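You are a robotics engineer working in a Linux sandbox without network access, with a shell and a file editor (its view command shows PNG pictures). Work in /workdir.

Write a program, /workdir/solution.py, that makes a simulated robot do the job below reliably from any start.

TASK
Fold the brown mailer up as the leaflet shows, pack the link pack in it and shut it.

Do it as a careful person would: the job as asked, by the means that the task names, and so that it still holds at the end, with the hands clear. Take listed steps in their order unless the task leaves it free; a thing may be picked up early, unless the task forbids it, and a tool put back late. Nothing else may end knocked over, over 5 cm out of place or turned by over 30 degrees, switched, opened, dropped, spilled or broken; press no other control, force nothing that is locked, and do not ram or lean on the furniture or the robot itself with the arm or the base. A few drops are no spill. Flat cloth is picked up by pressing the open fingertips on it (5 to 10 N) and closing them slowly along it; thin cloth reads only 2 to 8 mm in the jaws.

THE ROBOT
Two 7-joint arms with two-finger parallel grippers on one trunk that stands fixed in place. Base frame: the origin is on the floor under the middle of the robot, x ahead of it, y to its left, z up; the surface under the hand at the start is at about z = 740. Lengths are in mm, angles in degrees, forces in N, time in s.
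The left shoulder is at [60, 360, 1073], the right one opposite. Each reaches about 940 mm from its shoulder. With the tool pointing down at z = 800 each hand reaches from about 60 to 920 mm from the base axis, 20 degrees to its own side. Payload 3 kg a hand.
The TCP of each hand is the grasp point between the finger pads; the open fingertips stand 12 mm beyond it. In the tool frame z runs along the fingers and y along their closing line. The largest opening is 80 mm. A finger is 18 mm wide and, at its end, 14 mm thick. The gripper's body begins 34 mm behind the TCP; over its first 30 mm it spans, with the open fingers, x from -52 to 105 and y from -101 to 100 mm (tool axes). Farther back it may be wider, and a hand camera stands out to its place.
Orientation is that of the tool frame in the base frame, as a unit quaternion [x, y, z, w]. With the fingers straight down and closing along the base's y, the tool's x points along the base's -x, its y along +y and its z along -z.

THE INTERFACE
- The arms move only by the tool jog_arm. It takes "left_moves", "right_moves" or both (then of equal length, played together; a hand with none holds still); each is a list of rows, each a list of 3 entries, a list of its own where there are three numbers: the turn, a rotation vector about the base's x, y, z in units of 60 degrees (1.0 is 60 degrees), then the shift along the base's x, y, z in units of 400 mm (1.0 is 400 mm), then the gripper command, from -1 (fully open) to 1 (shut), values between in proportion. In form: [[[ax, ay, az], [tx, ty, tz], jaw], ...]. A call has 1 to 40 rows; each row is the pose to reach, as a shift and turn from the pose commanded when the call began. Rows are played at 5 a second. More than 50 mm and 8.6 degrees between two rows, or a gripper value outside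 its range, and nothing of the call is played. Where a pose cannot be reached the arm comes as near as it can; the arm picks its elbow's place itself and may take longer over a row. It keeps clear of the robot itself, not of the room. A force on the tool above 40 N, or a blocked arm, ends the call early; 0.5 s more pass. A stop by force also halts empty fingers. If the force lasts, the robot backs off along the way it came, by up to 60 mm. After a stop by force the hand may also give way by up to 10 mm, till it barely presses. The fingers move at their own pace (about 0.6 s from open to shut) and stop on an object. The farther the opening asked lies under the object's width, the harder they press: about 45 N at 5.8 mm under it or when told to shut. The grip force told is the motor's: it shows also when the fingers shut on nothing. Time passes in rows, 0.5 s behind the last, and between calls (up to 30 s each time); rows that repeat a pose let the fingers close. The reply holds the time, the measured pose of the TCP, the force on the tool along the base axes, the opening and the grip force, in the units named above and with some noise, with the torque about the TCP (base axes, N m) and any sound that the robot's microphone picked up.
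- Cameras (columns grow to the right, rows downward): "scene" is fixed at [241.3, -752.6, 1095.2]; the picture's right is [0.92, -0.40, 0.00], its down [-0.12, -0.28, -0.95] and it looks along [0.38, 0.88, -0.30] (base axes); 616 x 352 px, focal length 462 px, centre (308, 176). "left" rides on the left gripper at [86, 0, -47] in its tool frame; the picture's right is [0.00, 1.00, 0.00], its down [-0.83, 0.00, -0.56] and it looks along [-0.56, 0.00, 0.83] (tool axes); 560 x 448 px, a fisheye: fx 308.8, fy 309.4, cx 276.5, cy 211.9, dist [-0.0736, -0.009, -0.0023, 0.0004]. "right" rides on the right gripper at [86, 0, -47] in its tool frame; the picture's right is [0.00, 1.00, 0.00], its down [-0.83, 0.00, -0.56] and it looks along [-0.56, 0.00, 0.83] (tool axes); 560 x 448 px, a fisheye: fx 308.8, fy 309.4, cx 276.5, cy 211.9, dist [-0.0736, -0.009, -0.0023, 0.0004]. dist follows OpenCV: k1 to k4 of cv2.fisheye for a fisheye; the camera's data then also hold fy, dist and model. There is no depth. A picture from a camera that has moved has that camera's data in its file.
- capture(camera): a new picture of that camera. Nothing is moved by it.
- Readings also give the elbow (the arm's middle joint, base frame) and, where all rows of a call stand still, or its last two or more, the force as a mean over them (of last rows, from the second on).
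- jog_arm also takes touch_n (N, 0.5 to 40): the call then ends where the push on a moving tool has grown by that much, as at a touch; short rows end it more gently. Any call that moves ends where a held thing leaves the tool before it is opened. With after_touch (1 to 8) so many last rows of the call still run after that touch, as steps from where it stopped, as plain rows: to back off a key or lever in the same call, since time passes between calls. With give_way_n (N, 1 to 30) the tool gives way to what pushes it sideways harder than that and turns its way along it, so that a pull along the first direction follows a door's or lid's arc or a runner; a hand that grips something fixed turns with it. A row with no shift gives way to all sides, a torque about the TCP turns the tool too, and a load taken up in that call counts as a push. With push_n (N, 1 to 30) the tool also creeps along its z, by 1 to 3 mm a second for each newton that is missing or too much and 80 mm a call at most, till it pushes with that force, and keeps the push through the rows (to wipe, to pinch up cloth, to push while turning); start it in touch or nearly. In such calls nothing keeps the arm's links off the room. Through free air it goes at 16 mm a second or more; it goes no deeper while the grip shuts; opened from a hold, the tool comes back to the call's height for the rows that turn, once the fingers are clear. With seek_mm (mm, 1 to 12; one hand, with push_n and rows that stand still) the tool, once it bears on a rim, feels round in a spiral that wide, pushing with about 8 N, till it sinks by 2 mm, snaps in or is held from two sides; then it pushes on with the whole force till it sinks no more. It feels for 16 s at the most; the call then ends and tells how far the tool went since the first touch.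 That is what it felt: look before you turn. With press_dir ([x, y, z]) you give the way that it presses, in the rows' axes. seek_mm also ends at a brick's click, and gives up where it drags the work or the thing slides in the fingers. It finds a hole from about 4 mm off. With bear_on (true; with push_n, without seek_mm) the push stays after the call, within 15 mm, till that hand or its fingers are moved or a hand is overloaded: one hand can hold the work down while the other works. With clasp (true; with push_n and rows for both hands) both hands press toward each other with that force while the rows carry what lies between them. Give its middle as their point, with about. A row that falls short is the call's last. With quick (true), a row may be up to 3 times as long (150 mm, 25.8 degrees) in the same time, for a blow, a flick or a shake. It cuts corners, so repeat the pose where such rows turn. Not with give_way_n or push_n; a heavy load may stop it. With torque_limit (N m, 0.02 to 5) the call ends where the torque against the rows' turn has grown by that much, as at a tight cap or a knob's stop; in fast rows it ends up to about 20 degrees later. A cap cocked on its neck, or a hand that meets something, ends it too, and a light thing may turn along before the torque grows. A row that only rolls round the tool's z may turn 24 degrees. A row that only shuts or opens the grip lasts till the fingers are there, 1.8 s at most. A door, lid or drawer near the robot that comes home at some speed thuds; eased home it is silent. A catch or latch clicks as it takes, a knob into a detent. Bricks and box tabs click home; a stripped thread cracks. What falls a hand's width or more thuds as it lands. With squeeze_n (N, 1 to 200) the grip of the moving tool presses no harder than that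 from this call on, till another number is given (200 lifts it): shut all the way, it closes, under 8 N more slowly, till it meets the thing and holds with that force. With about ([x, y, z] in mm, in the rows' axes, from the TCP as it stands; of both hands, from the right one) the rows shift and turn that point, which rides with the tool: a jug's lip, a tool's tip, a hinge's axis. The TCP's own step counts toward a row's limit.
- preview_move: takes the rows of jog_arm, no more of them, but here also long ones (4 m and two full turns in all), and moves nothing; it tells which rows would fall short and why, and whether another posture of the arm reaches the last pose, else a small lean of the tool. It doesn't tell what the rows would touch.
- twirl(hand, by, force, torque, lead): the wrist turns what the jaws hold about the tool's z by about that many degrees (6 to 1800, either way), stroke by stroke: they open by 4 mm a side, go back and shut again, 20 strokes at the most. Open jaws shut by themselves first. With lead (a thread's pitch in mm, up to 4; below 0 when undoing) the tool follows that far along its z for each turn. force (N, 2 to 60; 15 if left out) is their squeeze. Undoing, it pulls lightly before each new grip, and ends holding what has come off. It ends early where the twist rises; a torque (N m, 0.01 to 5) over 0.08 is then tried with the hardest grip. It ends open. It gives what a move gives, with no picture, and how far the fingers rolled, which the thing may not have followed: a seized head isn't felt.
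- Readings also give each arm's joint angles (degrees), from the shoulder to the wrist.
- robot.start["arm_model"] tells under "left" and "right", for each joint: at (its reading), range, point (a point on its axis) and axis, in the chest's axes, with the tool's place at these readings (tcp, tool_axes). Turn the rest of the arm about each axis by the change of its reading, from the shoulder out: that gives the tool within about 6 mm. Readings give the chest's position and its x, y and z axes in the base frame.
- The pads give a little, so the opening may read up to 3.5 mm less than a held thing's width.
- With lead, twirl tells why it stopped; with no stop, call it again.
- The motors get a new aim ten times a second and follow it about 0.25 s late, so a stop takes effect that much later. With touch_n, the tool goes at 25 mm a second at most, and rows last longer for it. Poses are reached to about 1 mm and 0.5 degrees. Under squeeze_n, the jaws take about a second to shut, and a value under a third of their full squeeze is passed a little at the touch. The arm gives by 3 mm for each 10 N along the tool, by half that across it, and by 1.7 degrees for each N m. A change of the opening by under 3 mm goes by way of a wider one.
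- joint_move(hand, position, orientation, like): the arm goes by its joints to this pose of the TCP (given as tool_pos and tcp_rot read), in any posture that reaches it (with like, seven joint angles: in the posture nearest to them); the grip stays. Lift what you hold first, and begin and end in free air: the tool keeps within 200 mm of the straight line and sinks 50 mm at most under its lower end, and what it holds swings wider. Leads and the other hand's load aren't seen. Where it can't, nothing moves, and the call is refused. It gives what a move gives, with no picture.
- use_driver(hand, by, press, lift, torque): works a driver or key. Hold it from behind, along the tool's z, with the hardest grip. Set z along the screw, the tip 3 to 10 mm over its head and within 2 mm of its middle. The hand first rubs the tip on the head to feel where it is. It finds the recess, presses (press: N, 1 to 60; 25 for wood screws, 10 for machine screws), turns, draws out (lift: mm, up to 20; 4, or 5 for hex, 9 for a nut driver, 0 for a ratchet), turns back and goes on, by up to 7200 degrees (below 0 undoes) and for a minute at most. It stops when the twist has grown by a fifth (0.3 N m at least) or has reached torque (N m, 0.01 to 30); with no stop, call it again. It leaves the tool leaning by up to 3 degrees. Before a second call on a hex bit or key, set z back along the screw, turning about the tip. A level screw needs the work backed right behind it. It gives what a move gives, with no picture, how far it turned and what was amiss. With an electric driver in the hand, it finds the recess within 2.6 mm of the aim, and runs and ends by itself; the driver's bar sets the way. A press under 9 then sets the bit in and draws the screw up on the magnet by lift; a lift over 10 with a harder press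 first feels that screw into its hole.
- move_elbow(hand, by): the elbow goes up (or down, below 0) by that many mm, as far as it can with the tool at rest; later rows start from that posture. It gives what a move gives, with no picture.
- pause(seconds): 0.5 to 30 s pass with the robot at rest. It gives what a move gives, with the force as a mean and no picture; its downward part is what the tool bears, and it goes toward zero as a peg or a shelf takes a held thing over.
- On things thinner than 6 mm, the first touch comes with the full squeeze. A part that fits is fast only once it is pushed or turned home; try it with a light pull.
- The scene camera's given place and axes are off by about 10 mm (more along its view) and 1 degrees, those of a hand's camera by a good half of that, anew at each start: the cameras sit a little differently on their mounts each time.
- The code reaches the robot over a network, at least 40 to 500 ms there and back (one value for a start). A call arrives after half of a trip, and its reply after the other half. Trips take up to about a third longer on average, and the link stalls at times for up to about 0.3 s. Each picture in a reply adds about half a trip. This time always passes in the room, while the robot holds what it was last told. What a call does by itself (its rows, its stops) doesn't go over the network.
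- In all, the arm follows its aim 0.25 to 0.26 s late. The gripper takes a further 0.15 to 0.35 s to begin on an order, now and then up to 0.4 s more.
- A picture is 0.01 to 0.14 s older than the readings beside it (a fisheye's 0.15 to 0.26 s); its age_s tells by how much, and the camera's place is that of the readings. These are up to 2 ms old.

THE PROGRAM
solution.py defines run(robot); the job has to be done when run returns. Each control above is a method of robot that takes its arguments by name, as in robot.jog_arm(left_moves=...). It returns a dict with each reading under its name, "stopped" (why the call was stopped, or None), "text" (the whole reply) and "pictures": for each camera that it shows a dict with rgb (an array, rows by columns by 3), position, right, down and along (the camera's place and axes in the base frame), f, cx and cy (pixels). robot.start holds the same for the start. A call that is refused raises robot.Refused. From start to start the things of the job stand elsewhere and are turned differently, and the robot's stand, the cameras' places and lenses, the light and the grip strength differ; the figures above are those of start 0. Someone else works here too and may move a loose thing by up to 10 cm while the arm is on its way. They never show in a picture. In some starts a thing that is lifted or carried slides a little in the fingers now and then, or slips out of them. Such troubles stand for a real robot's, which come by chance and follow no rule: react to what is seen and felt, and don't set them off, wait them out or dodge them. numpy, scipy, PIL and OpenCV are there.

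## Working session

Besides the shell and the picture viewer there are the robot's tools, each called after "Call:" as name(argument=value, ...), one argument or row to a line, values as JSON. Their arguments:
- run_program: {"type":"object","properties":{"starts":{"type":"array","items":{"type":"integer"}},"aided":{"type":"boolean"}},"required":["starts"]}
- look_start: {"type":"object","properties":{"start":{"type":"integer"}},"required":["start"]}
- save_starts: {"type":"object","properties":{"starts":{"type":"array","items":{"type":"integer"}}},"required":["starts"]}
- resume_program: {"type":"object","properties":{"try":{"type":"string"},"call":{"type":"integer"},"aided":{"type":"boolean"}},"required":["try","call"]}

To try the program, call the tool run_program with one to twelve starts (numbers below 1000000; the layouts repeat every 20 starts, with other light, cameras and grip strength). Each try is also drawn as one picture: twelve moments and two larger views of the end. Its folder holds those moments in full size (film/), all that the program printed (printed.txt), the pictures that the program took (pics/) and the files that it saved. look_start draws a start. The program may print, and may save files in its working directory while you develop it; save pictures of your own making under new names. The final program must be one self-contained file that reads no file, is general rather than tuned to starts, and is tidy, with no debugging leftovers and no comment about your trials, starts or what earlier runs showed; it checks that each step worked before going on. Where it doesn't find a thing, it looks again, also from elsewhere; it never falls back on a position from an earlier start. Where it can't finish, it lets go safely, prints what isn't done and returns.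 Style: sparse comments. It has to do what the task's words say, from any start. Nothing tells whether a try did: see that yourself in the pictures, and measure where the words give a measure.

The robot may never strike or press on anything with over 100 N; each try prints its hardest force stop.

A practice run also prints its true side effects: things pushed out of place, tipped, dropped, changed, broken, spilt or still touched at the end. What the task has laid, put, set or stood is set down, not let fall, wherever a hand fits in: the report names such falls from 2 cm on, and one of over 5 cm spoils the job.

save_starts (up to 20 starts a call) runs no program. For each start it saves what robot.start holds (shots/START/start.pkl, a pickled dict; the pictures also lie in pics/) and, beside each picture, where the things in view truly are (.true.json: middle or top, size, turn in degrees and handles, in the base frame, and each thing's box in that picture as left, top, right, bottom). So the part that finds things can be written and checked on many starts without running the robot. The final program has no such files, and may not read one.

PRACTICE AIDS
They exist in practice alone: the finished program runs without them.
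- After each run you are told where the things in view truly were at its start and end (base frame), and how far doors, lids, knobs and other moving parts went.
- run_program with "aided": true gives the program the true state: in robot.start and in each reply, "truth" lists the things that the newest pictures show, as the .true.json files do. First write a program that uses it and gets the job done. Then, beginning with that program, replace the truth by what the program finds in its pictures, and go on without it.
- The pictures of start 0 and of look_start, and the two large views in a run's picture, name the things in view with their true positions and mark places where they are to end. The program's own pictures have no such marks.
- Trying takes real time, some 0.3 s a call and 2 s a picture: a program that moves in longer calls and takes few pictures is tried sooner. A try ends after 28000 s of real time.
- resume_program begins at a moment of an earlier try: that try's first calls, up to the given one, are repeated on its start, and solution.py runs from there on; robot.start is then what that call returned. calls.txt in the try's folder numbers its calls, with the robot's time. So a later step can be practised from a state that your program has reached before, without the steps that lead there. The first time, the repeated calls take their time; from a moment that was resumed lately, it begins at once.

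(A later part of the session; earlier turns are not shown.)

```bash
cd /workdir && cat dev/core.py
```

```text
import re
from collections import namedtuple
from itertools import product

import cv2
import numpy as np
from scipy.spatial import cKDTree
from scipy.spatial.transform import Rotation as Rot

TABLE = 740.0
TIP = 12.3
SIDE = {'left': 1, 'right': -1}
OTHER = {'left': 'right', 'right': 'left'}

# az: heading of the hand's camera side; lean: fingers point that way; cant: tilt along the closing line
Pose = namedtuple('Pose', 'p az lean cant w')


class Trouble(Exception):
    pass


def require(holds, otherwise):
    if not holds:
        raise Trouble(otherwise)


def vec(*a):
    return np.array(a, float)


def sin(a):
    return np.sin(np.radians(a))


def cos(a):
    return np.cos(np.radians(a))


def wrap(a):
    return (a + 180) % 360 - 180


def span(a, b, step):
    return np.linspace(a, b, int(abs(b - a) / step + 0.999) + 1)


def turn(q):
    return Rot.from_euler('ZYX', [q.az, -q.lean, 180 + q.cant], degrees=True)


def posed(p, R, near, w):
    az, lean, cant = R.as_euler('ZYX', degrees=True)
    return Pose(p, near + wrap(az - near), -lean, wrap(cant - 180), w)


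def mix(a, b, k):
    return Pose(*(u + (v - u) * k for u, v in zip(a[:4], b)), b.w)


def moved(q, d):
    return q._replace(p=q.p + d)


def raised(q, height):
    return moved(q, vec(0, 0, max(0, TABLE + height - q.p[2])))


def backed(q, by):
    return moved(q, turn(q).apply([0, 0, -by]))


def about(q, point, axis, angle):
    """The pose q turned about a line."""
    R = Rot.from_rotvec(axis * angle, degrees=True)
    return posed(point + R.apply(q.p - point), R * turn(q), q.az, q.w)


def path(a, way, step=30, swing=7):
    out = []
    for b in way:
        b = b._replace(az=a.az + wrap(b.az - a.az))
        angle = np.linalg.norm(vec(*b[1:4]) - a[1:4])
        n = max(1, int(max(np.linalg.norm(b.p - a.p) / step, angle / swing) + 0.999))
        out += [mix(a, b, k / n) for k in range(1, n + 1)]
        a = b
    return out


class Frame:
    """Axes on the table; for the mailer x runs along its front and y toward the lid."""

    def __init__(self, x, y, yaw):
        self.c, self.yaw = vec(x, y, TABLE), yaw
        self.R = vec((cos(yaw), -sin(yaw), 0), (sin(yaw), cos(yaw), 0), (0, 0, 1))

    def at(self, *p):
        return self.c + self.dir(*p)

    def dir(self, *d):
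        return vec(*d) @ self.R.T

    def local(self, p):
        return (p - self.c) @ self.R

    def pose(self, p, az, lean=0, cant=0, w=0, off=(0, 0, TIP)):
        """The pose that puts the tool's point off at p."""
        q = Pose(self.at(*p), az + self.yaw, lean, cant, w)
        return moved(q, -turn(q).apply(off))


class Room:
    """What the arms and the card have to keep clear of."""

    def __init__(self):
        self.edge = self.leaflet = self.pack = self.mailer = None
        self.outboard = {'left': 505, 'right': 700}

    def gap(self, p):
        gap = np.full(p.shape[:-1], 1e3)
        if self.leaflet:
            x, y, z = np.moveaxis(self.leaflet.local(p), -1, 0)
            gap = np.max([z * cos(54) - y * sin(54), abs(x) - 215, z - 270], axis=0)
        if self.pack:
            gap = np.minimum(gap, np.linalg.norm(np.maximum(abs(self.pack.local(p)) - (48, 26, 30), 0), axis=-1))
        return gap


class Chain:
    """Kinematics of one arm, for many postures at once."""
    HAND = np.array([(0, 0, -10), (0, 75, -65), (0, -75, -65), (0, 0, -65), (92, 0, -56), (0, 0, -140), (0, 0, -215)], float)
    RADII = vec(25, 38, 38, 50, 22, 60, 62, 75, 85, 100)

    def __init__(self, h, start):
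        m = start['arm_model'][h]
        chest, axes = vec(*start['chest position']), np.array(start['chest axes'])
        self.h, self.at = h, vec(*m['at'])
        self.points, self.tcp = chest + np.array(m['point']) @ axes, chest + vec(*m['tcp']) @ axes
        self.axes, self.tool = np.array(m['axis']) @ axes, (np.array(m['tool_axes']) @ axes).T
        self.low, self.high = np.array(m['range']).T

    def forward(self, q):
        R, t, axes, points = np.tile(np.eye(3), (len(q), 1, 1)), np.zeros((len(q), 3)), [], []
        for a, p, by in zip(self.axes, self.points, (q - self.at).T):
            axes.append(R @ a)
            points.append(R @ p + t)
            R = R @ Rot.from_rotvec(np.outer(by, a), degrees=True).as_matrix()
            t = points[-1] - R @ p
        return R @ self.tcp + t, R @ self.tool, np.stack(axes, 1), np.stack(points, 1)

    def strain(self, q):
        return abs(2 * q - self.low - self.high) / (self.high - self.low)

    def solve(self, q, pose, rounds, free=1):
        """Least joint motion toward the pose, as the arm makes it in a jog; also gives what is left."""
        for _ in range(rounds):
            p, R, axes, points = self.forward(q)
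            e = np.c_[(pose.p - p) / 300, (turn(pose) * Rot.from_matrix(R).inv()).as_rotvec()]
            left = np.linalg.norm(e, axis=1, keepdims=True)
            J = np.concatenate([np.cross(axes, p[:, None] - points) / 300, axes], 2)
            WJ = J * (free / (1 + 20 * self.strain(q) ** 12))[..., None]
            e = e * 0.4 / np.maximum(left, 0.4)
            step = WJ @ np.linalg.solve(J.transpose(0, 2, 1) @ WJ + 1e-4 * np.eye(6), e[..., None])
            q = np.clip(q + np.degrees(step[..., 0]), self.low, self.high)
        return q, left[:, 0]

    def balls(self, q):
        p, R, _, points = self.forward(q)
        elbow, wrist = points[:, 3], points[:, 5]
        return np.concatenate([p[:, None] + self.HAND @ R.transpose(0, 2, 1), np.stack([wrist, (wrist + elbow) / 2, elbow], 1)], 1)

    def room_left(self, c, room):
        return (np.minimum(room.gap(c), room.outboard[self.h] - c[..., 1] * SIDE[self.h]) - self.RADII).min(1)

    def cost(self, q, room):
        elbow = self.forward(q)[3][:, 3, 1] * SIDE[self.h]
        return ((self.strain(q) ** 8).sum(1) + (np.maximum(25 - q[:, 5], 0) / 25) ** 2 + ((elbow - 335 + 25 * SIDE[self.h]) / 200) ** 2
                + np.maximum(3 - self.room_left(self.balls(q), room), 0))

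    def posture(self, way, room):
        """The posture at the first pose from which the whole way is easiest, with its cost and all postures on the way."""
        x, y = (way[0].p - self.points[0])[:2]
        bearing = -SIDE[self.h] * np.degrees(np.arctan2(y, x))
        q = np.array([(bearing - c, 25, c, 125, e, 45, g) for c in (-30, -15, 0, 15, 30, 45) for e in (-70, 0, 70) for g in (-150, -45, 60)])
        q, left = self.solve(q, way[0], 25, vec(1, 1, 0, 1, 1, 1, 1))
        cost, trail = self.cost(q, room) + 1e3 * left, [q]
        for pose in path(way[0], way[1:], 50, 14):
            q, left = self.solve(q, pose, 4)
            cost = np.maximum(cost, self.cost(q, room) + 1e3 * left)
            trail.append(q)
        return cost.min(), np.array(trail)[:, cost.argmin()]


class Arms:
    def __init__(self, robot):
        self.robot, self.r, self.room, self.heard = robot, robot.start, Room(), ''
        self.cmd, self.holds = {}, dict.fromkeys(SIDE)
        self.chain = {h: Chain(h, robot.start) for h in SIDE}
        for h in SIDE:
            self.sync(h)

    def place(self, h):
        return vec(*self.r[h + '_tool_pos'])

    def point(self, h, off=(0, 0, TIP)):
        return self.place(h) + Rot.from_quat(self.r[h + '_tcp_rot']).apply(off)

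    def force(self, h):
        return vec(*self.r[h + '_ft_force'])

    def width(self, h):
        return self.r[h + '_grip_width']

    def joints(self, h):
        return vec(*self.r[h + '_joint angles'])

    def sync(self, h):
        az, w = (self.cmd[h].az, self.cmd[h].w) if h in self.cmd else (180, self.width(h))
        self.cmd[h] = posed(self.place(h), Rot.from_quat(self.r[h + '_tcp_rot']), az, w)

    def call(self, name, **kw):
        try:
            self.r = getattr(self.robot, name)(**kw)
        except self.robot.Refused as why:
            raise Trouble('a move was refused: %s' % why)
        self.heard += ' '.join(re.findall(r'heard:.*', self.r['text']))
        return self.r['stopped']

    def rows(self, h, poses):
        a = self.cmd[h]
        back, last, out = turn(a).inv(), np.zeros(3), []
        for b in poses:
            v = (turn(b) * back).as_rotvec(degrees=True)
            last = min(v, v * (1 - 360 / max(np.linalg.norm(v), 1e-6)), key=lambda u: np.linalg.norm(u - last))
            out.append([(last / 60).tolist(), ((b.p - a.p) / 400).tolist(), float(np.clip(1 - b.w / 40, -1, 1))])
        return out

    def play(self, h, poses, **kw):
        """Tells whether the rows ended at the touch that was asked for."""
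        while poses:
            stopped = self.call('jog_arm', **{h + '_moves': self.rows(h, poses[:40])}, **kw)
            self.cmd[h], done = poses[:40][-1], 40
            if stopped:
                self.sync(h)
                if 'as was asked' in stopped:
                    return True
                # A flap that springs out of the jaws also counts as a thing leaving them.
                require('left the tool' in stopped and not any(self.holds[g] for g in SIDE if g + ' hand' in stopped), stopped)
                done = int((re.findall(r'row (\d+)', stopped) or [40])[0])
            poses = poses[done:]
        return False

    def go(self, h, *way, step=30, swing=7, **kw):
        *rows, before, last = self.cmd[h], *path(self.cmd[h], way, step, swing)
        braking = (0.6, 0.9) if np.linalg.norm(last.p - before.p) > 12 else ()
        touched = self.play(h, [*rows, before, *[mix(before, last, k) for k in braking], last][1:], **kw)
        if np.linalg.norm(self.place(h) - self.cmd[h].p) > 7 + np.linalg.norm(self.force(h)) / 2:
            self.sync(h)
            raise Trouble('the %s arm fell short' % h)
        return touched

    def shift(self, h, d, **kw):
        return self.go(h, moved(self.cmd[h], d), **kw)

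    def grip(self, h, w, **kw):
        self.play(h, [self.cmd[h]._replace(w=w)], **kw)

    def stay(self, h, n=3, **kw):
        self.play(h, [self.cmd[h]] * n, **kw)

    def rise(self, h, height):
        """Goes straight up, but not so far that the elbow would swing out against the wall."""
        pose, arm, q, rows = self.cmd[h], self.chain[h], self.joints(h)[None], []
        if pose.p[2] > TABLE + height - 1:
            return
        for row in path(pose, [raised(pose, min(height, pose.p[2] - TABLE + 15)), raised(pose, height)], 25):
            before, q = arm.room_left(arm.balls(q), self.room), arm.solve(q, row, 4)[0]
            if arm.room_left(arm.balls(q), self.room) < min(before, 0):
                break
            rows.append(row)
        self.play(h, rows)
        self.sync(h)

    def cost(self, h, way):
        return self.chain[h].posture(way, self.room)[0]

    def routes(self, h, goal):
        """Ways through joint space to the goal, each with one stop at most; the clearest come first."""
        arm, q = self.chain[h], self.joints(h)
        rng = np.random.default_rng(0)
        stops = q + rng.uniform(0.2, 0.8, (240, 1)) * (goal - q) + rng.normal(0, 1, (240, 7)) * rng.uniform(2, 22, (240, 1))
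        stops = np.clip([(q + goal) / 2, *stops], arm.low + 12, arm.high - 12)
        stops[0] = (q + goal) / 2
        legs = np.stack([np.linspace(q, stops, 12), np.linspace(stops, goal, 12)]).transpose(2, 0, 1, 3)
        c = arm.balls(legs.reshape(-1, 7))
        other = self.chain[OTHER[h]].balls(self.joints(OTHER[h])[None])[0]
        gaps = [np.linalg.norm(c[:, :, None] - other, axis=-1) - arm.RADII, c[..., 2:] - TABLE - 35]
        if self.room.mailer is not None:
            gaps.append(cKDTree(self.room.mailer).query(c)[0][..., None] - 15)
        gap = np.minimum((np.concatenate(gaps, 2).min(2) - arm.RADII).min(1), arm.room_left(c, self.room) + 15)
        tcp = c[:, 0].reshape(-1, 2, 12, 3)
        ends = tcp[:, :, :1], tcp[:, :, -1:]
        bow = np.linalg.norm(tcp - np.linspace(*ends, 12)[:, :, :, 0].transpose(1, 2, 0, 3), axis=-1)
        sag = np.minimum(*ends)[..., 2] - tcp[..., 2]
        faults = np.maximum([35 - gap.reshape(bow.shape), bow - 170, sag - 35], 0) ** 2
        costs = faults.sum((0, 2, 3)) / 20 + np.linalg.norm(np.diff(legs, axis=2), axis=-1).sum((1, 2))
        costs[0] -= 15
        return [[stops[i], goal] if i else [goal] for i in np.argsort(costs)[:4]]

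    def fly(self, h, *way, height=130):
        """Goes by the joints to the first pose or above it, in the posture that suits the whole way."""
        cost, trail = self.chain[h].posture((raised(way[0], height), *way), self.room)
        require(cost < 8, 'the %s arm cannot reach' % h)
        self.rise(h, height)
        for route in self.routes(h, trail[0]):
            try:
                for q in route:
                    p, R = self.chain[h].forward(q[None])[:2]
                    stopped = self.call('joint_move', hand=h, position=p[0].tolist(), orientation=Rot.from_matrix(R[0]).as_quat().tolist(), like=q.tolist())
                    self.sync(h)
                    if stopped:
                        break
            except Trouble:
                continue
            return require(not stopped, stopped)
        raise Trouble('the %s arm finds no way' % h)

    def park(self, h, height=170):
        rest = Pose(vec(440, 340 * SIDE[h] - 30, TABLE + 290), 180, 15, 0, 0)
        if np.linalg.norm(self.place(h) - rest.p) > 10:
            self.fly(h, rest, height=height)

    def bear(self, h, force, way=(0, 0, -1)):
        require(self.shift(h, vec(0, 0, -15), touch_n=3, step=2), 'the %s hand found nothing to bear on' % h)
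        self.stay(h, 5, push_n=force, bear_on=True, press_dir=(way / np.linalg.norm(way)).tolist())
        self.sync(h)

    def let_go(self, h, w=36, back=45):
        self.holds[h] = None
        self.grip(h, w)
        self.play(h, path(self.cmd[h], [backed(self.cmd[h], back)], 15))
        self.sync(h)
```

```bash
cd /workdir && cat dev/job.py
```

```text
UPRIGHT = 82
EDGE = (9, 0, TIP)
LID = vec(51.5, 49.4)
LIFT_FOR_LID, LIFT_FOR_SIDE = (30, 48), (20, 33)


def survey(A, S, attempt):
    S.cameras = {}
    views = S.overview(attempt)
    state = search('card', views, dict.fromkeys(PANELS, 0))
    require(mismatch('card', views, state) < 0.25, 'the blank is not to be made out')
    measure_room(A.room, views)
    A.park('right')
    middle = np.clip(frame_of(state).at(0, 50, 0), (0, -40, 0), (520, 40, TABLE))
    for h in SIDE:
        for swing in (50, 150):
            A.fly(h, view_pose(middle, 180 - swing * SIDE[h], 22, 300))
            views.append(S.view(h))
        A.park(h)
    state = calibrate(views, state)
    require(max(mismatch('card', [v], state) for v in views) < 0.06, 'the views of the blank disagree')
    measure_room(A.room, views)
    require(S.find_pack(views), 'the pack is not in sight')
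    S.note(state)


def wall_point(a, r, s):
    """y and z of a point on the outside of the front (s=-1) or back wall, raised by a."""
    return s * (51.5 + r * cos(a) + 1.5 * sin(a)), 1.5 + r * sin(a) - 1.5 * cos(a)


def front_poses(B, x, k):
    """Holder, lifter and pusher for the front wall; k is 1 with the lifter's camera over the blank."""
    def lift(y, z):
        return B.pose((x, y, z), 90 * k, -k, off=(9 * k, 0, TIP))

    def push(a):
        lean = np.interp(a, (22, 48), (20, 42)) if k > 0 else 20
        if a < 90 - lean:
            return raised(B.pose((x, *wall_point(a, 48, -1)), 90 * k, k * lean, off=(9 * k, 0, TIP - 13)), 17.5)
        return B.pose((x, *wall_point(a, 37, -1)), 90 * k, k * lean, off=(9 * k * np.clip((180 - lean - a) / 8, -1, 1), 0, TIP))
    way = [lift(-125, 130), lift(-105, 0), lift(-70, 40), push(25), push(90), push(155)]
    return B.pose((-x, 22, 10), -90, 42, w=80, off=(-9, 0, TIP)), lift, push, way


def front_plans(A, B):
    plans = []
    for h, x, k in product(SIDE, (25, -25), (1, -1)):
        g, (hold, _, _, way) = OTHER[h], front_poses(B, x, k)
        cost, trail = A.chain[h].posture(way, A.room)
        other, held = A.chain[g].posture([raised(hold, 130), hold], A.room)
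        apart = np.linalg.norm(A.chain[h].balls(trail)[:, 5:, None] - A.chain[g].balls(held[-1:])[:, None, 5:], axis=-1)
        apart = (apart - Chain.RADII[5:] - Chain.RADII[5:, None]).min()
        plans.append((cost + other + max(40 - apart, 0) / 20, h, x, k))
    plans.sort()
    return [plan[1:] for plan in plans if plan[0] < plans[0][0] + 1.5]


def prise(A, h, inward, radius, force, angle):
    """Presses the fingertip against the edge of a flat panel and takes the edge up by friction."""
    step = inward * 8
    for _ in range(9):
        A.shift(h, step, step=1.2)
        A.stay(h)
        push, sink = -A.force(h) @ inward, A.force(h)[2]
        if push > force - 2:
            break
        step = inward * min(force - push, 7) / 2.2 + vec(0, 0, np.clip(0.3 * (sink - 1), -0.5, 1) if push > 3 else 0)
    else:
        raise Trouble('the edge gives no hold')
    give = force / 2.1
    A.go(h, *[moved(A.cmd[h], inward * (radius - give) * (1 - cos(a)) + vec(0, 0, (radius - 0.85 * give) * sin(a))) for a in span(0, angle, 2)])


def overbend(A, B, h, s, pose, goal):
    """Presses a wall on until it really lies at goal, and eases off; it springs back to about upright."""
    a = 154
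    for _ in range(6):
        A.go(h, pose(a), step=1.5)
        A.stay(h)
        edges = [B.local(A.point(h, (e, 0, TIP))) for e in (-9, 9)]
        bent = max(np.degrees(np.arctan2(z - 1.5, s * y - 51.5) + 1.5 / np.hypot(z - 1.5, s * y - 51.5)) for _, y, z in edges)
        if bent > goal - 1 or np.linalg.norm(A.force(h)) > 27:
            break
        a += min(0.9 * (goal - bent), 5)
    A.go(h, *map(pose, span(146, 72, 3)))


def raise_front(A, S, attempt):
    S.expect({'front': (0, 30, 60, 87)})
    if S.state['front'] > UPRIGHT:
        return
    plans = front_plans(A, S.frame())
    h, x, k = plans[attempt // 2 % len(plans)]
    g, (hold, _, _, way) = OTHER[h], front_poses(S.frame(), x, k)
    A.park(h)
    A.fly(g, hold)
    A.fly(h, *way)
    hold, lift, _, _ = front_poses(S.look(), x, k)
    A.go(g, raised(hold, 60), hold)
    A.go(h, lift(-125, 60))
    began = S.state['front']
    flat = began < 14
    if flat:
        A.go(h, lift(-112, 20), lift(-105, 3))
        require(A.shift(h, vec(0, 0, -6), touch_n=1.5, step=0.3), 'the table is not to be felt')
        A.shift(h, vec(0, 0, 0.7))
    # The holder draws the blank toward the lifter, so that it does not slide away from it.
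    A.bear(g, 29, S.frame().dir(0, -0.45, -1))
    B = S.look()
    if flat:
        prise(A, h, B.dir(0, 1, 0), 48, 23, 56)
        A.shift(h, B.dir(0, -45, 0), step=6)
        B = S.look({'front': 27})
        require(S.state['front'] > 14, 'the front wall slipped off the finger')
    push, first = front_poses(B, x, k)[2], max(S.state['front'] - 8, 14)
    A.go(h, moved(push(first), B.dir(0, -15, 0)), *map(push, span(first, 143, 4.5)))
    overbend(A, B, h, -1, push, 153.5 + 3 * (began > 65))
    A.park(h)
    A.park(g)
    S.look({'front': 87, 'left front ear': -28, 'right front ear': -28})
    require(S.state['front'] > UPRIGHT, 'the front wall does not stay up')


def station(room, worker=None):
    """Where the mailer is to lie for work on the back wall, or on the side of the worker."""
    if worker:
        yaw, near, reach = -90, room.edge + 80, 335 if worker == 'left' else 205
        needs = [(x, 232, 30) for x in range(-270, 271, 20)]
    else:
        yaw, near, reach = 180, room.edge + 176, 215
        needs = [(-199 if abs(y) < 70 else -135, y, 0) for y in range(-140, 450, 20)]
    y = min(-75, room.pack.c[1] - 55 - reach) if room.pack else -75
    places = [Frame(x, y, yaw) for x in span(max(near + 10, 480), near, 4)]
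    return next((F for F in places if room.gap(F.at(*needs)).min() > 0), places[-1])


def between(stops):
    """Frames through the stops, each a place of the blank's middle and a yaw."""
    frames = []
    for a, b in zip(stops, stops[1:]):
        n = int(max(np.linalg.norm((b - a)[:2]) / 20, abs(b[2] - a[2]) / 5)) + 1
        frames += [Frame(x + 50 * sin(yaw), y - 50 * cos(yaw), yaw) for x, y, yaw in np.linspace(a, b, n + 1)[bool(frames):]]
    return frames


def slide_way(room, state, goal):
    """A way for the mailer over the table that keeps clear of the leaflet and the pack."""
    B = frame_of(state)
    rim = B.local(mailer_points(state))
    a, b = vec(*B.at(0, 50, 0)[:2], B.yaw), vec(*goal.at(0, 50, 0)[:2], B.yaw + wrap(goal.yaw - B.yaw))
    spots = product(span(room.edge + 70, 600, 35), span(-280, 40, 40))
    ways = [between([a, b])] + [between([a, vec(x, y, a[2]), vec(x, y, b[2]), b]) for x, y in spots]
    return min(ways, key=lambda way: len(way) + np.sum(np.maximum(18 - room.gap(np.array([F.at(*rim) for F in way])).min(1), 0) ** 2) / 8)


def tilted(q, B, tilt, height):
    """The pose in which a hand that holds the front wall has the mailer lifted off the table."""
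    return moved(about(q, B.at(0, -51.5, 0), B.dir(1, 0, 0), tilt), vec(0, 0, height))


def take_front(A, S, h, goal, x=0, azs=(180, 0), lean=0, lift=(0, 0)):
    """Takes the mailer by its front wall and slides it to the goal."""
    def pinch(F, az, w=0):
        return about(F.pose((x, -51.5, 22 + lean / 5), az, lean, w=w), F.at(0, -51.5, 1.5), F.dir(1, 0, 0), tilt)

    def way(az):
        last = pinch(goal, az)
        return [*[pinch(F, az) for F in frames[:-1:3]], last, tilted(last, goal, *lift), last, raised(last, 170)]
    tilt = np.clip(90 - S.state['front'], 2, 6)
    A.park(OTHER[h])
    frames = slide_way(A.room, S.state, goal)
    az = min(azs, key=lambda az: A.cost(h, way(az)))
    A.fly(h, moved(backed(pinch(frames[0], az), 60), frames[0].dir(0, -25, 0)), *way(az))
    first = pinch(S.look(), az, 36)
    A.go(h, backed(first, 45), first, step=15)
    A.grip(h, 0, squeeze_n=45)
    require(1 < A.width(h) < 6, 'the front wall is not in the jaws')
    A.holds[h] = 'front wall'
    A.go(h, *[pinch(F, az) for F in frames[1:]])
    require(A.width(h) > 1, 'the front wall slipped out')
    S.look({'x': goal.c[0], 'y': goal.c[1], 'yaw': goal.yaw})


def slip_under(A, B, h, outside, inside, lift):
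    """The other hand lifts the mailer by its front wall and lays it down on this hand's fingertips."""
    g = OTHER[h]
    low = A.cmd[g]
    A.go(h, outside)
    A.go(g, tilted(low, B, *lift), step=5, swing=3)
    A.go(h, inside, step=10)
    A.go(g, low, step=5, swing=3)
    require(A.width(g) > 1, 'the front wall slipped out')


def raise_back(A, S, attempt):
    """The lid lies to the right, and is the lever by which the right hand brings the back wall up."""
    def under(a, r, lean):
        y, z = wall_point(a, r, 1)
        off = 9 * abs(sin(a + lean))
        return B.pose((0, y + off * sin(a), z - off * cos(a)), -90, lean)

    def low(y, z=17, lean=50):
        return B.pose((0, y, z), -90, lean, off=EDGE)

    def press(a):
        return under(a, np.interp(a, (135, 146), (46, 48)), np.interp(a, (105, 135), (68, 50)))

    def hold_base():
        A.fly('left', moved(base(), B.dir(0, -20, 0)), base(), height=90)
        A.go('left', raised(base(), 70), base())
        A.bear('left', 20)

    def base():
        return B.pose((0, -15, 12), -90, w=60)
    S.expect({'back': (0, 30, 60, 88), 'lid': (0, 0, 0, 0)})
    if S.state['back'] > UPRIGHT:
        return
    take_front(A, S, 'left', station(A.room), lift=LIFT_FOR_LID)
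    B, began = S.frame(), S.state['back']
    A.fly('right', low(285), low(234), under(80, 154, 58), low(157, 48, 70), press(140))
    if began < 12:
        slip_under(A, B, 'right', low(275), low(234), LIFT_FOR_LID)
    A.let_go('left')
    if began < 25:
        hold_base()
        B = S.look({'back': max(began, 4), 'lid': 3})
        if began < 12:
            require(S.state['back'] + 0.7 * S.state['lid'] > 3, 'the lid is not on the fingers')
            A.go('right', *[under(a, 180, 50) for a in (15, 25, 35, 42)], under(25, 180, 55), step=10)
        else:
            A.go('right', low(275, 22, 58))
        A.go('right', under(14, 178, 58), under(14, 150, 58), *[under(a, 150 + a / 20, 58) for a in span(20, 80, 10)], step=10)
        A.go('right', under(55, 154, 60), under(35, 154, 64), step=10)
    else:
        A.go('right', B.pose((0, 285, 40), -90, 68))
    A.go('right', B.pose((0, 200, 40), -90, 68), B.pose((0, 157, 42), -90, 70), step=10)
    flap = B.pose((164, 0, 10), 0, -13, w=56)
    A.fly('left', flap, height=90)
    A.go('left', raised(flap, 60), flap)
    A.bear('left', 28)
    B = S.look({'back': max(began, 32), 'lid': 0})
    A.go('right', *[under(a, 114, 70) for a in span(40, 100, 15)], under(110, 100, 70), under(118, 70, 65), under(124, 46, 60), press(140), step=10)
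    overbend(A, B, 'right', 1, press, 154.5 + 3 * (began > 65))
    A.shift('right', B.dir(0, 60, 0))
    A.park('right')
    A.park('left')
    S.look({'back': 88, 'lid': 0, 'left back ear': -20, 'right back ear': -20})
    require(S.state['back'] > UPRIGHT, 'the back wall does not stay up')


def hold_for(A, S, worker):
    """The other hand holds the mailer where the worker has room at its side."""
    g = OTHER[worker]
    if not A.holds[g]:
        if A.holds[worker]:
            A.let_go(worker)
        take_front(A, S, g, station(A.room, worker), -48 * SIDE[g], (90 - 90 * SIDE[g],), 28, LIFT_FOR_SIDE)


def from_side(B, h, x, y, z, lean, w=0, off=(0, 0, TIP)):
    """A pose of a hand that comes from its own side; x counts toward that side."""
    return B.pose((-SIDE[h] * x, y, z), 90 - 90 * SIDE[h], lean, w=w, off=off)


def inspect(A, S, h, expected):
    A.fly(h, view_pose(S.frame().at(-100 * SIDE[h], 0, 0), -90 * SIDE[h], 50, 290))
    return S.look(expected)


def fold_ears(A, S, attempt, h):
    """The inner finger goes round each ear and squeezes it against the wall that carries it."""
    def pose(end, x, inside):
        return from_side(B, h, x, end * (73 - inside), 34, 68, 32)
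    ears = h + ' back ear', h + ' front ear'
    S.expect(dict(zip(ears, ((-20, 93, -20, 93), (-28, -28, 91, 91)))))
    hold_for(A, S, h)
    B = S.frame()
    A.fly(h, pose(1, 150, -40), pose(1, 66, 13), pose(-1, 150, -40), pose(-1, 66, 20), height=100)
    B = S.look()
    for end, deep in ((1, 13), (-1, 20)):
        A.go(h, pose(end, 150, -40), pose(end, 114, -40), step=15)
        A.go(h, *[pose(end, x, inside) for x, inside in ((118, -10), (113, 9), (99, 23), (86, 27), (80, deep), (66, deep))], step=5)
        A.grip(h, 9)
        A.stay(h)
        A.grip(h, 32)
        A.go(h, pose(end, 80, deep), pose(end, 150, 15), step=15)
    # Folding its ear has pushed the back wall outward.
    A.go(h, pose(1, 160, -45), pose(1, 72, -45), step=20)
    A.go(h, pose(1, 72, -9), step=6)
    A.go(h, pose(1, 72, -20), step=2)
    A.go(h, pose(1, 100, -40), pose(1, 170, -40), step=20)
    inspect(A, S, h, dict.fromkeys(ears, 92))
    require(min(S.state[ear] for ear in ears) > 50, 'an ear still stands out')


def astride(B, h, x, z, cant=0, w=30):
    """Fingers to both sides of a side wall; the outer pad's tip lies at x, z."""
    return B.pose((-SIDE[h] * x, -3, z), -90, 0, SIDE[h] * cant, w, off=(0, SIDE[h] * w / 2, TIP))


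def seat(A, B, h):
    """Squeezes the double wall shut and presses on its top until the tab clicks into its slot."""
    def pressed_home():
        A.stay(h, 8, push_n=26)
        home = B.local(A.point(h))[2] < 5.2
        if not home:
            A.play(h, [moved(A.cmd[h], vec(0, 0, z)) for z in (3, 6, 8)])
        A.sync(h)
        return home
    A.heard = ''
    for squeeze in (9, 12, 16):
        for w in (25, 20, 15):
            A.play(h, [astride(B, h, 85, 11, w=w)] * 3, squeeze_n=20)
        A.play(h, [astride(B, h, 85, 11, w=10)._replace(w=0)] * 7, squeeze_n=squeeze)
        if pressed_home():
            return True
        if 'click' in A.heard:
            A.grip(h, 14)
            pressed_home()
            return True
    return False


def roll_side(A, S, attempt, h):
    """Raises the outer wall, then the inner finger rolls the rest of the flap over the ears and down."""
    def flap(a, r):
        off = 1.5 + 9 * abs(sin(a + 50))
        return from_side(B, h, 83.3 + r * cos(a) + off * sin(a), -25, 1.5 + r * sin(a) - off * cos(a), 50)
    g, creases = OTHER[h], (h + ' outer', h + ' top', h + ' inner')
    S.expect(dict(zip(creases, ((0, 45, 50, 52, 89), (0, 0, 45, 50, 92), (0, 0, 10, 63, 87)))))
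    hold_for(A, S, h)
    B = S.frame()
    if S.state[creases[0]] < 38:
        A.fly(h, from_side(B, h, 215, -25, 16, 50, off=EDGE), flap(88, 42))
        B = S.look()
        outside, inside = (from_side(B, h, x, -25, 17, 50, off=EDGE) for x in (215, 174))
        slip_under(A, B, h, outside, inside, LIFT_FOR_SIDE)
        A.shift(g, vec(0, 0, -3))
        B = S.look(dict(zip(creases, (8, 4, 4))))
        require(S.state[creases[0]] > 3, 'the flap is not on the fingers')
        A.go(h, *[flap(a, r) for a, r in ((20, 90), (35, 85), (50, 70), (65, 50), (80, 42), (88, 42))], step=6)
        A.go(h, flap(45, 55), flap(15, 120), step=12)
        S.note(dict(zip(creases, (45, 0, 0))))
    sweep = (215, 31), (202, 31), (182, 39), (164, 53), (136, 63), (105, 62), (92, 52), (86, 37)
    # A flap that is curled already only needs its outer wall pushed up again.
    if sum(S.state[crease] for crease in creases) > 120:
        sweep = (165, 45), (135, 45), (118, 38), (102, 36), (86, 35), (85.5, 25)
    over = [astride(B, h, x, z, 34) for x, z in sweep]
    down = [astride(B, h, 85.5, min(z, sweep[-1][1]), cant) for z, cant in ((34, 24), (33, 12), (30, 0), (19, 0), (11, 0))]
    A.fly(h, *over, *down, height=100)
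    d = S.look().c - B.c
    A.go(h, raised(moved(over[0], d), 70), moved(over[0], d), step=15)
    A.go(h, *[moved(q, d) for q in over], step=6)
    A.let_go(g)
    A.park(g)
    try:
        A.go(h, *[moved(q, d) for q in down], step=3, swing=3)
        seated = seat(A, S.frame(), h)
    except Trouble:
        seated = False
    # An unlatched wall springs open and would stick between narrow jaws.
    A.let_go(h, 40 if seated else 76, 72)
    A.shift(h, B.dir(0, -30, 0))
    inspect(A, S, h, dict(zip(creases, (89, 92, 87))))
    require(seated and S.state[creases[0]] > UPRIGHT, 'the side wall has not latched')


def on_lid(lid, a, tuck=0, d=0, out=0):
    """y and z of a point a along the lid and then d along the tuck flap, out beyond their middle plane."""
    last = lid + tuck
    return LID + a * vec(-sin(lid), cos(lid)) + d * vec(-sin(last), cos(last)) + out * vec(cos(last), sin(last))


def tipped(B, p, az, lean, tip, w, off=(0, 0, TIP)):
    """A pose whose top is tipped toward the front of the box."""
    return about(B.pose(p, az, lean, w=w, off=off), B.at(*p), B.dir(1, 0, 0), tip)


def tuck_pose(B, h, lid, tuck, w=0, d=13):
    return tipped(B, (-20 * SIDE[h], *on_lid(lid, 99.6, tuck, d)), 90 + 90 * SIDE[h], -8, lid + tuck, w)


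def keep_in_place(A, S):
    """Brings the box back to where there is room for the lid and the hands."""
    B, goal = S.frame(), station(A.room, 'right')
    if np.linalg.norm(B.c - goal.c) > 25 or abs(wrap(B.yaw - goal.yaw)) > 8:
        take_front(A, S, 'left', goal)
        A.let_go('left')
        A.shift('left', goal.dir(0, -25, 0))


def take_tuck(A, S, h, then=()):
    """Takes the tuck flap as it stands and holds the lid upright by it."""
    lid, tuck = S.state['back'] - 90 + S.state['lid'], S.state['tuck']
    B = S.frame()
    A.fly(h, tuck_pose(B, h, lid, tuck, 70, 60), tuck_pose(B, h, -1, 1), *[tuck_pose(B, h, *a) for a in then], height=225)
    B = S.look()
    A.go(h, tuck_pose(B, h, lid, tuck, 70, 60), tuck_pose(B, h, lid, tuck, 70), step=15)
    A.grip(h, 0, squeeze_n=60)
    require(1 < A.width(h) < 6, 'the tuck flap is not in the jaws')
    A.holds[h] = 'tuck flap'
    A.go(h, *[tuck_pose(B, h, *a) for a in np.linspace((lid, tuck), (-1, 1), 2 + int(abs(lid) / 5))[1:]], step=8)
    A.shift(h, vec(0, 0, -2), step=1)
    S.note({'lid': 89 - S.state['back'], 'tuck': 1})


def fold_wing(A, S, attempt, h):
    """One finger bends the wing forward, and both squeeze it against the lid."""
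    def pose(x, y):
        return from_side(B, h, x, y + 30, 114, 72, 32, EDGE)
    g, wing = OTHER[h], h + ' wing'
    S.expect({wing: (0, 50, 90)})
    if A.holds[h]:
        A.let_go(h, 50, 50)
    keep_in_place(A, S)
    A.park(h, 250 if A.cmd[h].p[2] > TABLE + 150 else 170)
    take_tuck(A, S, g)
    B = S.frame()
    A.fly(h, pose(150, 68), pose(53, 20))
    B = S.look()
    A.go(h, pose(150, 68), pose(101, 68), step=15)
    arc = [pose(72 + 29 * cos(a) + 1.5 * sin(a), 52.5 - 29 * sin(a) + 1.5 * cos(a)) for a in span(0, 80, 20)]
    A.go(h, *arc, pose(70, 22), pose(53, 20), step=5)
    A.grip(h, 8 - min(attempt, 2))
    A.stay(h)
    A.grip(h, 32)
    A.go(h, pose(80, 20), step=5)
    A.go(h, pose(150, 20), step=20)
    S.look({wing: 91})
    require(S.state[wing] > 72, 'the wing does not stay in')


def steady_box(A, S):
    """The right hand bears on the top of the right wall."""
    if A.holds['right'] != 'box':
        def pose(x, z):
            return from_side(B, 'right', x, 0, z, 75, 60, (-9, 0, TIP))
        B = S.frame()
        A.fly('right', pose(150, 70), pose(81.5, 59))
        B = S.look()
        A.go('right', pose(150, 70), pose(81.5, 59), step=20)
        A.bear('right', 22)
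        A.holds['right'] = 'box'


LID_OUTCOMES = {'lid': (0, -25, -47, 20, 45, 91), 'tuck': (0, 30, 56, 56, 50, 88)}


def open_lid(A, S, attempt):
    """Swings the lid back by its tuck flap, which creases that flap on the way."""
    S.expect(LID_OUTCOMES)
    swing = [(a, -1.2 * a) for a in span(-5, -95, 5)] + [(a, -14 - 1.35 * a) for a in span(-90, -55, 5)]
    if not A.holds['left']:
        keep_in_place(A, S)
        A.park('left')
    steady_box(A, S)
    if not A.holds['left']:
        take_tuck(A, S, 'left', swing)
    A.go('left', *[tuck_pose(S.frame(), 'left', *a) for a in swing], step=8)
    A.let_go('left', 40, 50)
    A.park('left', 220)
    S.look({'lid': -47, 'tuck': 56})
    require(S.state['lid'] < -35 and S.state['tuck'] > 35, 'the lid does not stay back')


def packed(B, P):
    x, y, _ = B.local(P.c)
    return abs(x) < 11 and abs(y - 3) < 10 and abs(sin(P.yaw - B.yaw)) < 0.12


def pack_in(A, S, attempt):
    """Carries the pack low up to the box, and lifts it no more than over the wall."""
    def grasp(z, w=0):
        return P.pose((0, 0, z), az, w=w)

    def at_box(x, z):
        return moved(B.pose((x, 1, z + sunk), 180), -aside)
    S.expect({})
    P = S.find_pack([S.view('left')]) or A.room.pack or S.frame()
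    steady_box(A, S)
    B, A.room.pack, aside, sunk = S.frame(), None, np.zeros(3), 0
    az = min((0, 180), key=lambda a: A.cost('left', [P.pose((0, 0, 16), a), at_box(-160, 28)]) + abs(wrap(P.yaw + a - 90)) / 300)
    A.fly('left', grasp(150), grasp(16), at_box(-160, 28), at_box(0, 80), at_box(0, 19), height=150)
    inside = np.all(abs(B.local(P.c)[:2]) < (50, 35))
    planned, P = P, S.find_pack([S.view('left')], 3 * inside)
    require(P and np.linalg.norm(P.c - planned.c) < 30, 'the pack has moved')
    if packed(B, P):
        return
    az, w, A.room.pack = az + 180 * (abs(wrap(P.yaw - planned.yaw)) > 90), 58 if inside else 75, None
    A.go('left', grasp(60 if inside else 42, w), step=15)
    require(not A.go('left', grasp(16 + 3 * inside, w), step=4, touch_n=8), 'something is in the way of the fingers')
    A.grip('left', 0, squeeze_n=35)
    require(46 < A.width('left') < 56, 'the pack is not in the jaws')
    A.holds['left'] = 'pack'
    A.shift('left', vec(0, 0, 12), step=6)
    if B.local(P.c)[0] < -140:
        A.go('left', at_box(-165, 28), step=20)
        aside, sunk = S.held_pack('left', 12)
        require(np.linalg.norm(aside) < 15 and sunk < 7, 'the pack has slid in the jaws')
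    A.go('left', raised(A.cmd['left'], 74 + TIP + sunk), at_box(0, 74), step=20)
    A.go('left', at_box(0, 12), step=4, touch_n=6)
    if B.local(A.point('left'))[2] > 34:
        A.go('left', at_box(0, 84), at_box(-165, 84), step=20)
        raise Trouble('the pack does not go down into the box')
    A.let_go('left', 56, 115)
    P = S.find_pack([S.view('left')], 3)
    require(P and packed(S.look(), P), 'the pack does not lie in the middle of the box')


def shut_lid(A, S, attempt):
    """One finger leads the lid, the other bends the tuck flap in behind the front wall."""
    def behind(lid, x=52, tip=-15):
        return tipped(B, (-x, *on_lid(lid, 80, out=1.5)), 0, 62, tip, 0, (-9 if lid > tip else 9, 14, TIP))

    def vee(lid, tuck):
        tip = lid - 90 + np.degrees(np.arcsin((24 * sin(tuck) + 1.5 - 1.5 * cos(tuck)) / 50))
        return tipped(B, (-52, *on_lid(lid, 99.6, tuck, 24, 1.5)), 0, 62, tip, 50, (-9, 25, TIP))

    def flat(lid, a, tip=0):
        return tipped(B, (-52, *on_lid(lid, a, out=1.5)), 0, 62, tip, 50, (-9, -25, TIP))
    S.expect(LID_OUTCOMES)
    if S.state['lid'] > 85:
        return
    A.room.pack = None
    steady_box(A, S)
    B, first = S.frame(), min(S.state['lid'] + S.state['back'] - 106, 10)
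    A.fly('left', behind(first, 130), behind(first), behind(45), vee(48, 0), vee(71, 108), flat(93, 66), height=200)
    B = S.look()
    A.go('left', behind(first, 130), behind(first), step=20)
    A.go('left', *map(behind, span(first, 45, 8)), behind(48, tip=-42), step=10)
    A.go('left', *[vee(*a) for a in ((48, 0), (48, 30), (50, 60), (53, 85), (57, 105), (62, 112), (67, 112), (71, 108))], step=4, swing=4)
    A.go('left', flat(74, 58, 5), flat(77, 68), flat(83, 68), step=3)
    A.go('left', flat(98, 66), step=1.5, touch_n=7)
    A.shift('left', vec(0, 0, 15), step=2)
    A.park('left')
    A.holds['right'] = None
    A.park('right')
    S.look({'lid': 90, 'tuck': 88})
    require(S.state['lid'] + S.state['back'] > 175, 'the lid does not stay shut')


def withdraw(A):
    """Lets go of everything and takes both hands away."""
    for h in sorted(SIDE, key=lambda h: -A.cmd[h].p[2]):
        try:
            if A.holds[h] == 'pack' and A.width(h) > 40:
                A.shift(h, vec(0, 0, TABLE + 15 - A.cmd[h].p[2]), step=4, touch_n=6)
            if A.point(h)[2] < TABLE + 2:
                A.shift(h, vec(0, 0, 4))
            if A.cmd[h].p[2] < TABLE + 200:
                A.let_go(h, min(max(A.width(h) + 8, 36), 80), 50)
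        except Trouble:
            A.sync(h)
        A.holds[h] = None
    for h in sorted(SIDE, key=lambda h: -A.cmd[h].p[2]):
        A.park(h, 230)


STEPS = (('find the blank and the pack', survey),
         ('raise the front wall', raise_front),
         ('raise the back wall', raise_back),
         ('fold the right ears in', fold_ears, 'right'),
         ('fold the left ears in', fold_ears, 'left'),
         ('roll the left side in', roll_side, 'left'),
         ('roll the right side in', roll_side, 'right'),
         ('fold the left wing', fold_wing, 'left'),
         ('fold the right wing', fold_wing, 'right'),
         ('crease the tuck flap and open the lid', open_lid),
         ('put the pack in', pack_in),
         ('shut the lid', shut_lid))


def work(A, S, step, *hand):
    """Does a step, starting over if need be; returns what was wrong at the last attempt."""
    for attempt in range(5):
        try:
            if attempt:
                withdraw(A)
                if S.state:
                    S.find(attempt - 1)
            return step(A, S, attempt, *hand)
        except Trouble as trouble:
            why = trouble
    return why


def run(robot):
    A = Arms(robot)
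    S = Sight(A)
    for i, (_, *step) in enumerate(STEPS):
        why = work(A, S, *step)
        if why:
            print('Not done: %s. Reason: %s.' % (', '.join(s[0] for s in STEPS[i:]), why))
            break
    try:
        withdraw(A)
    except Trouble as why:
        print('The hands are not clear: %s.' % why)
```

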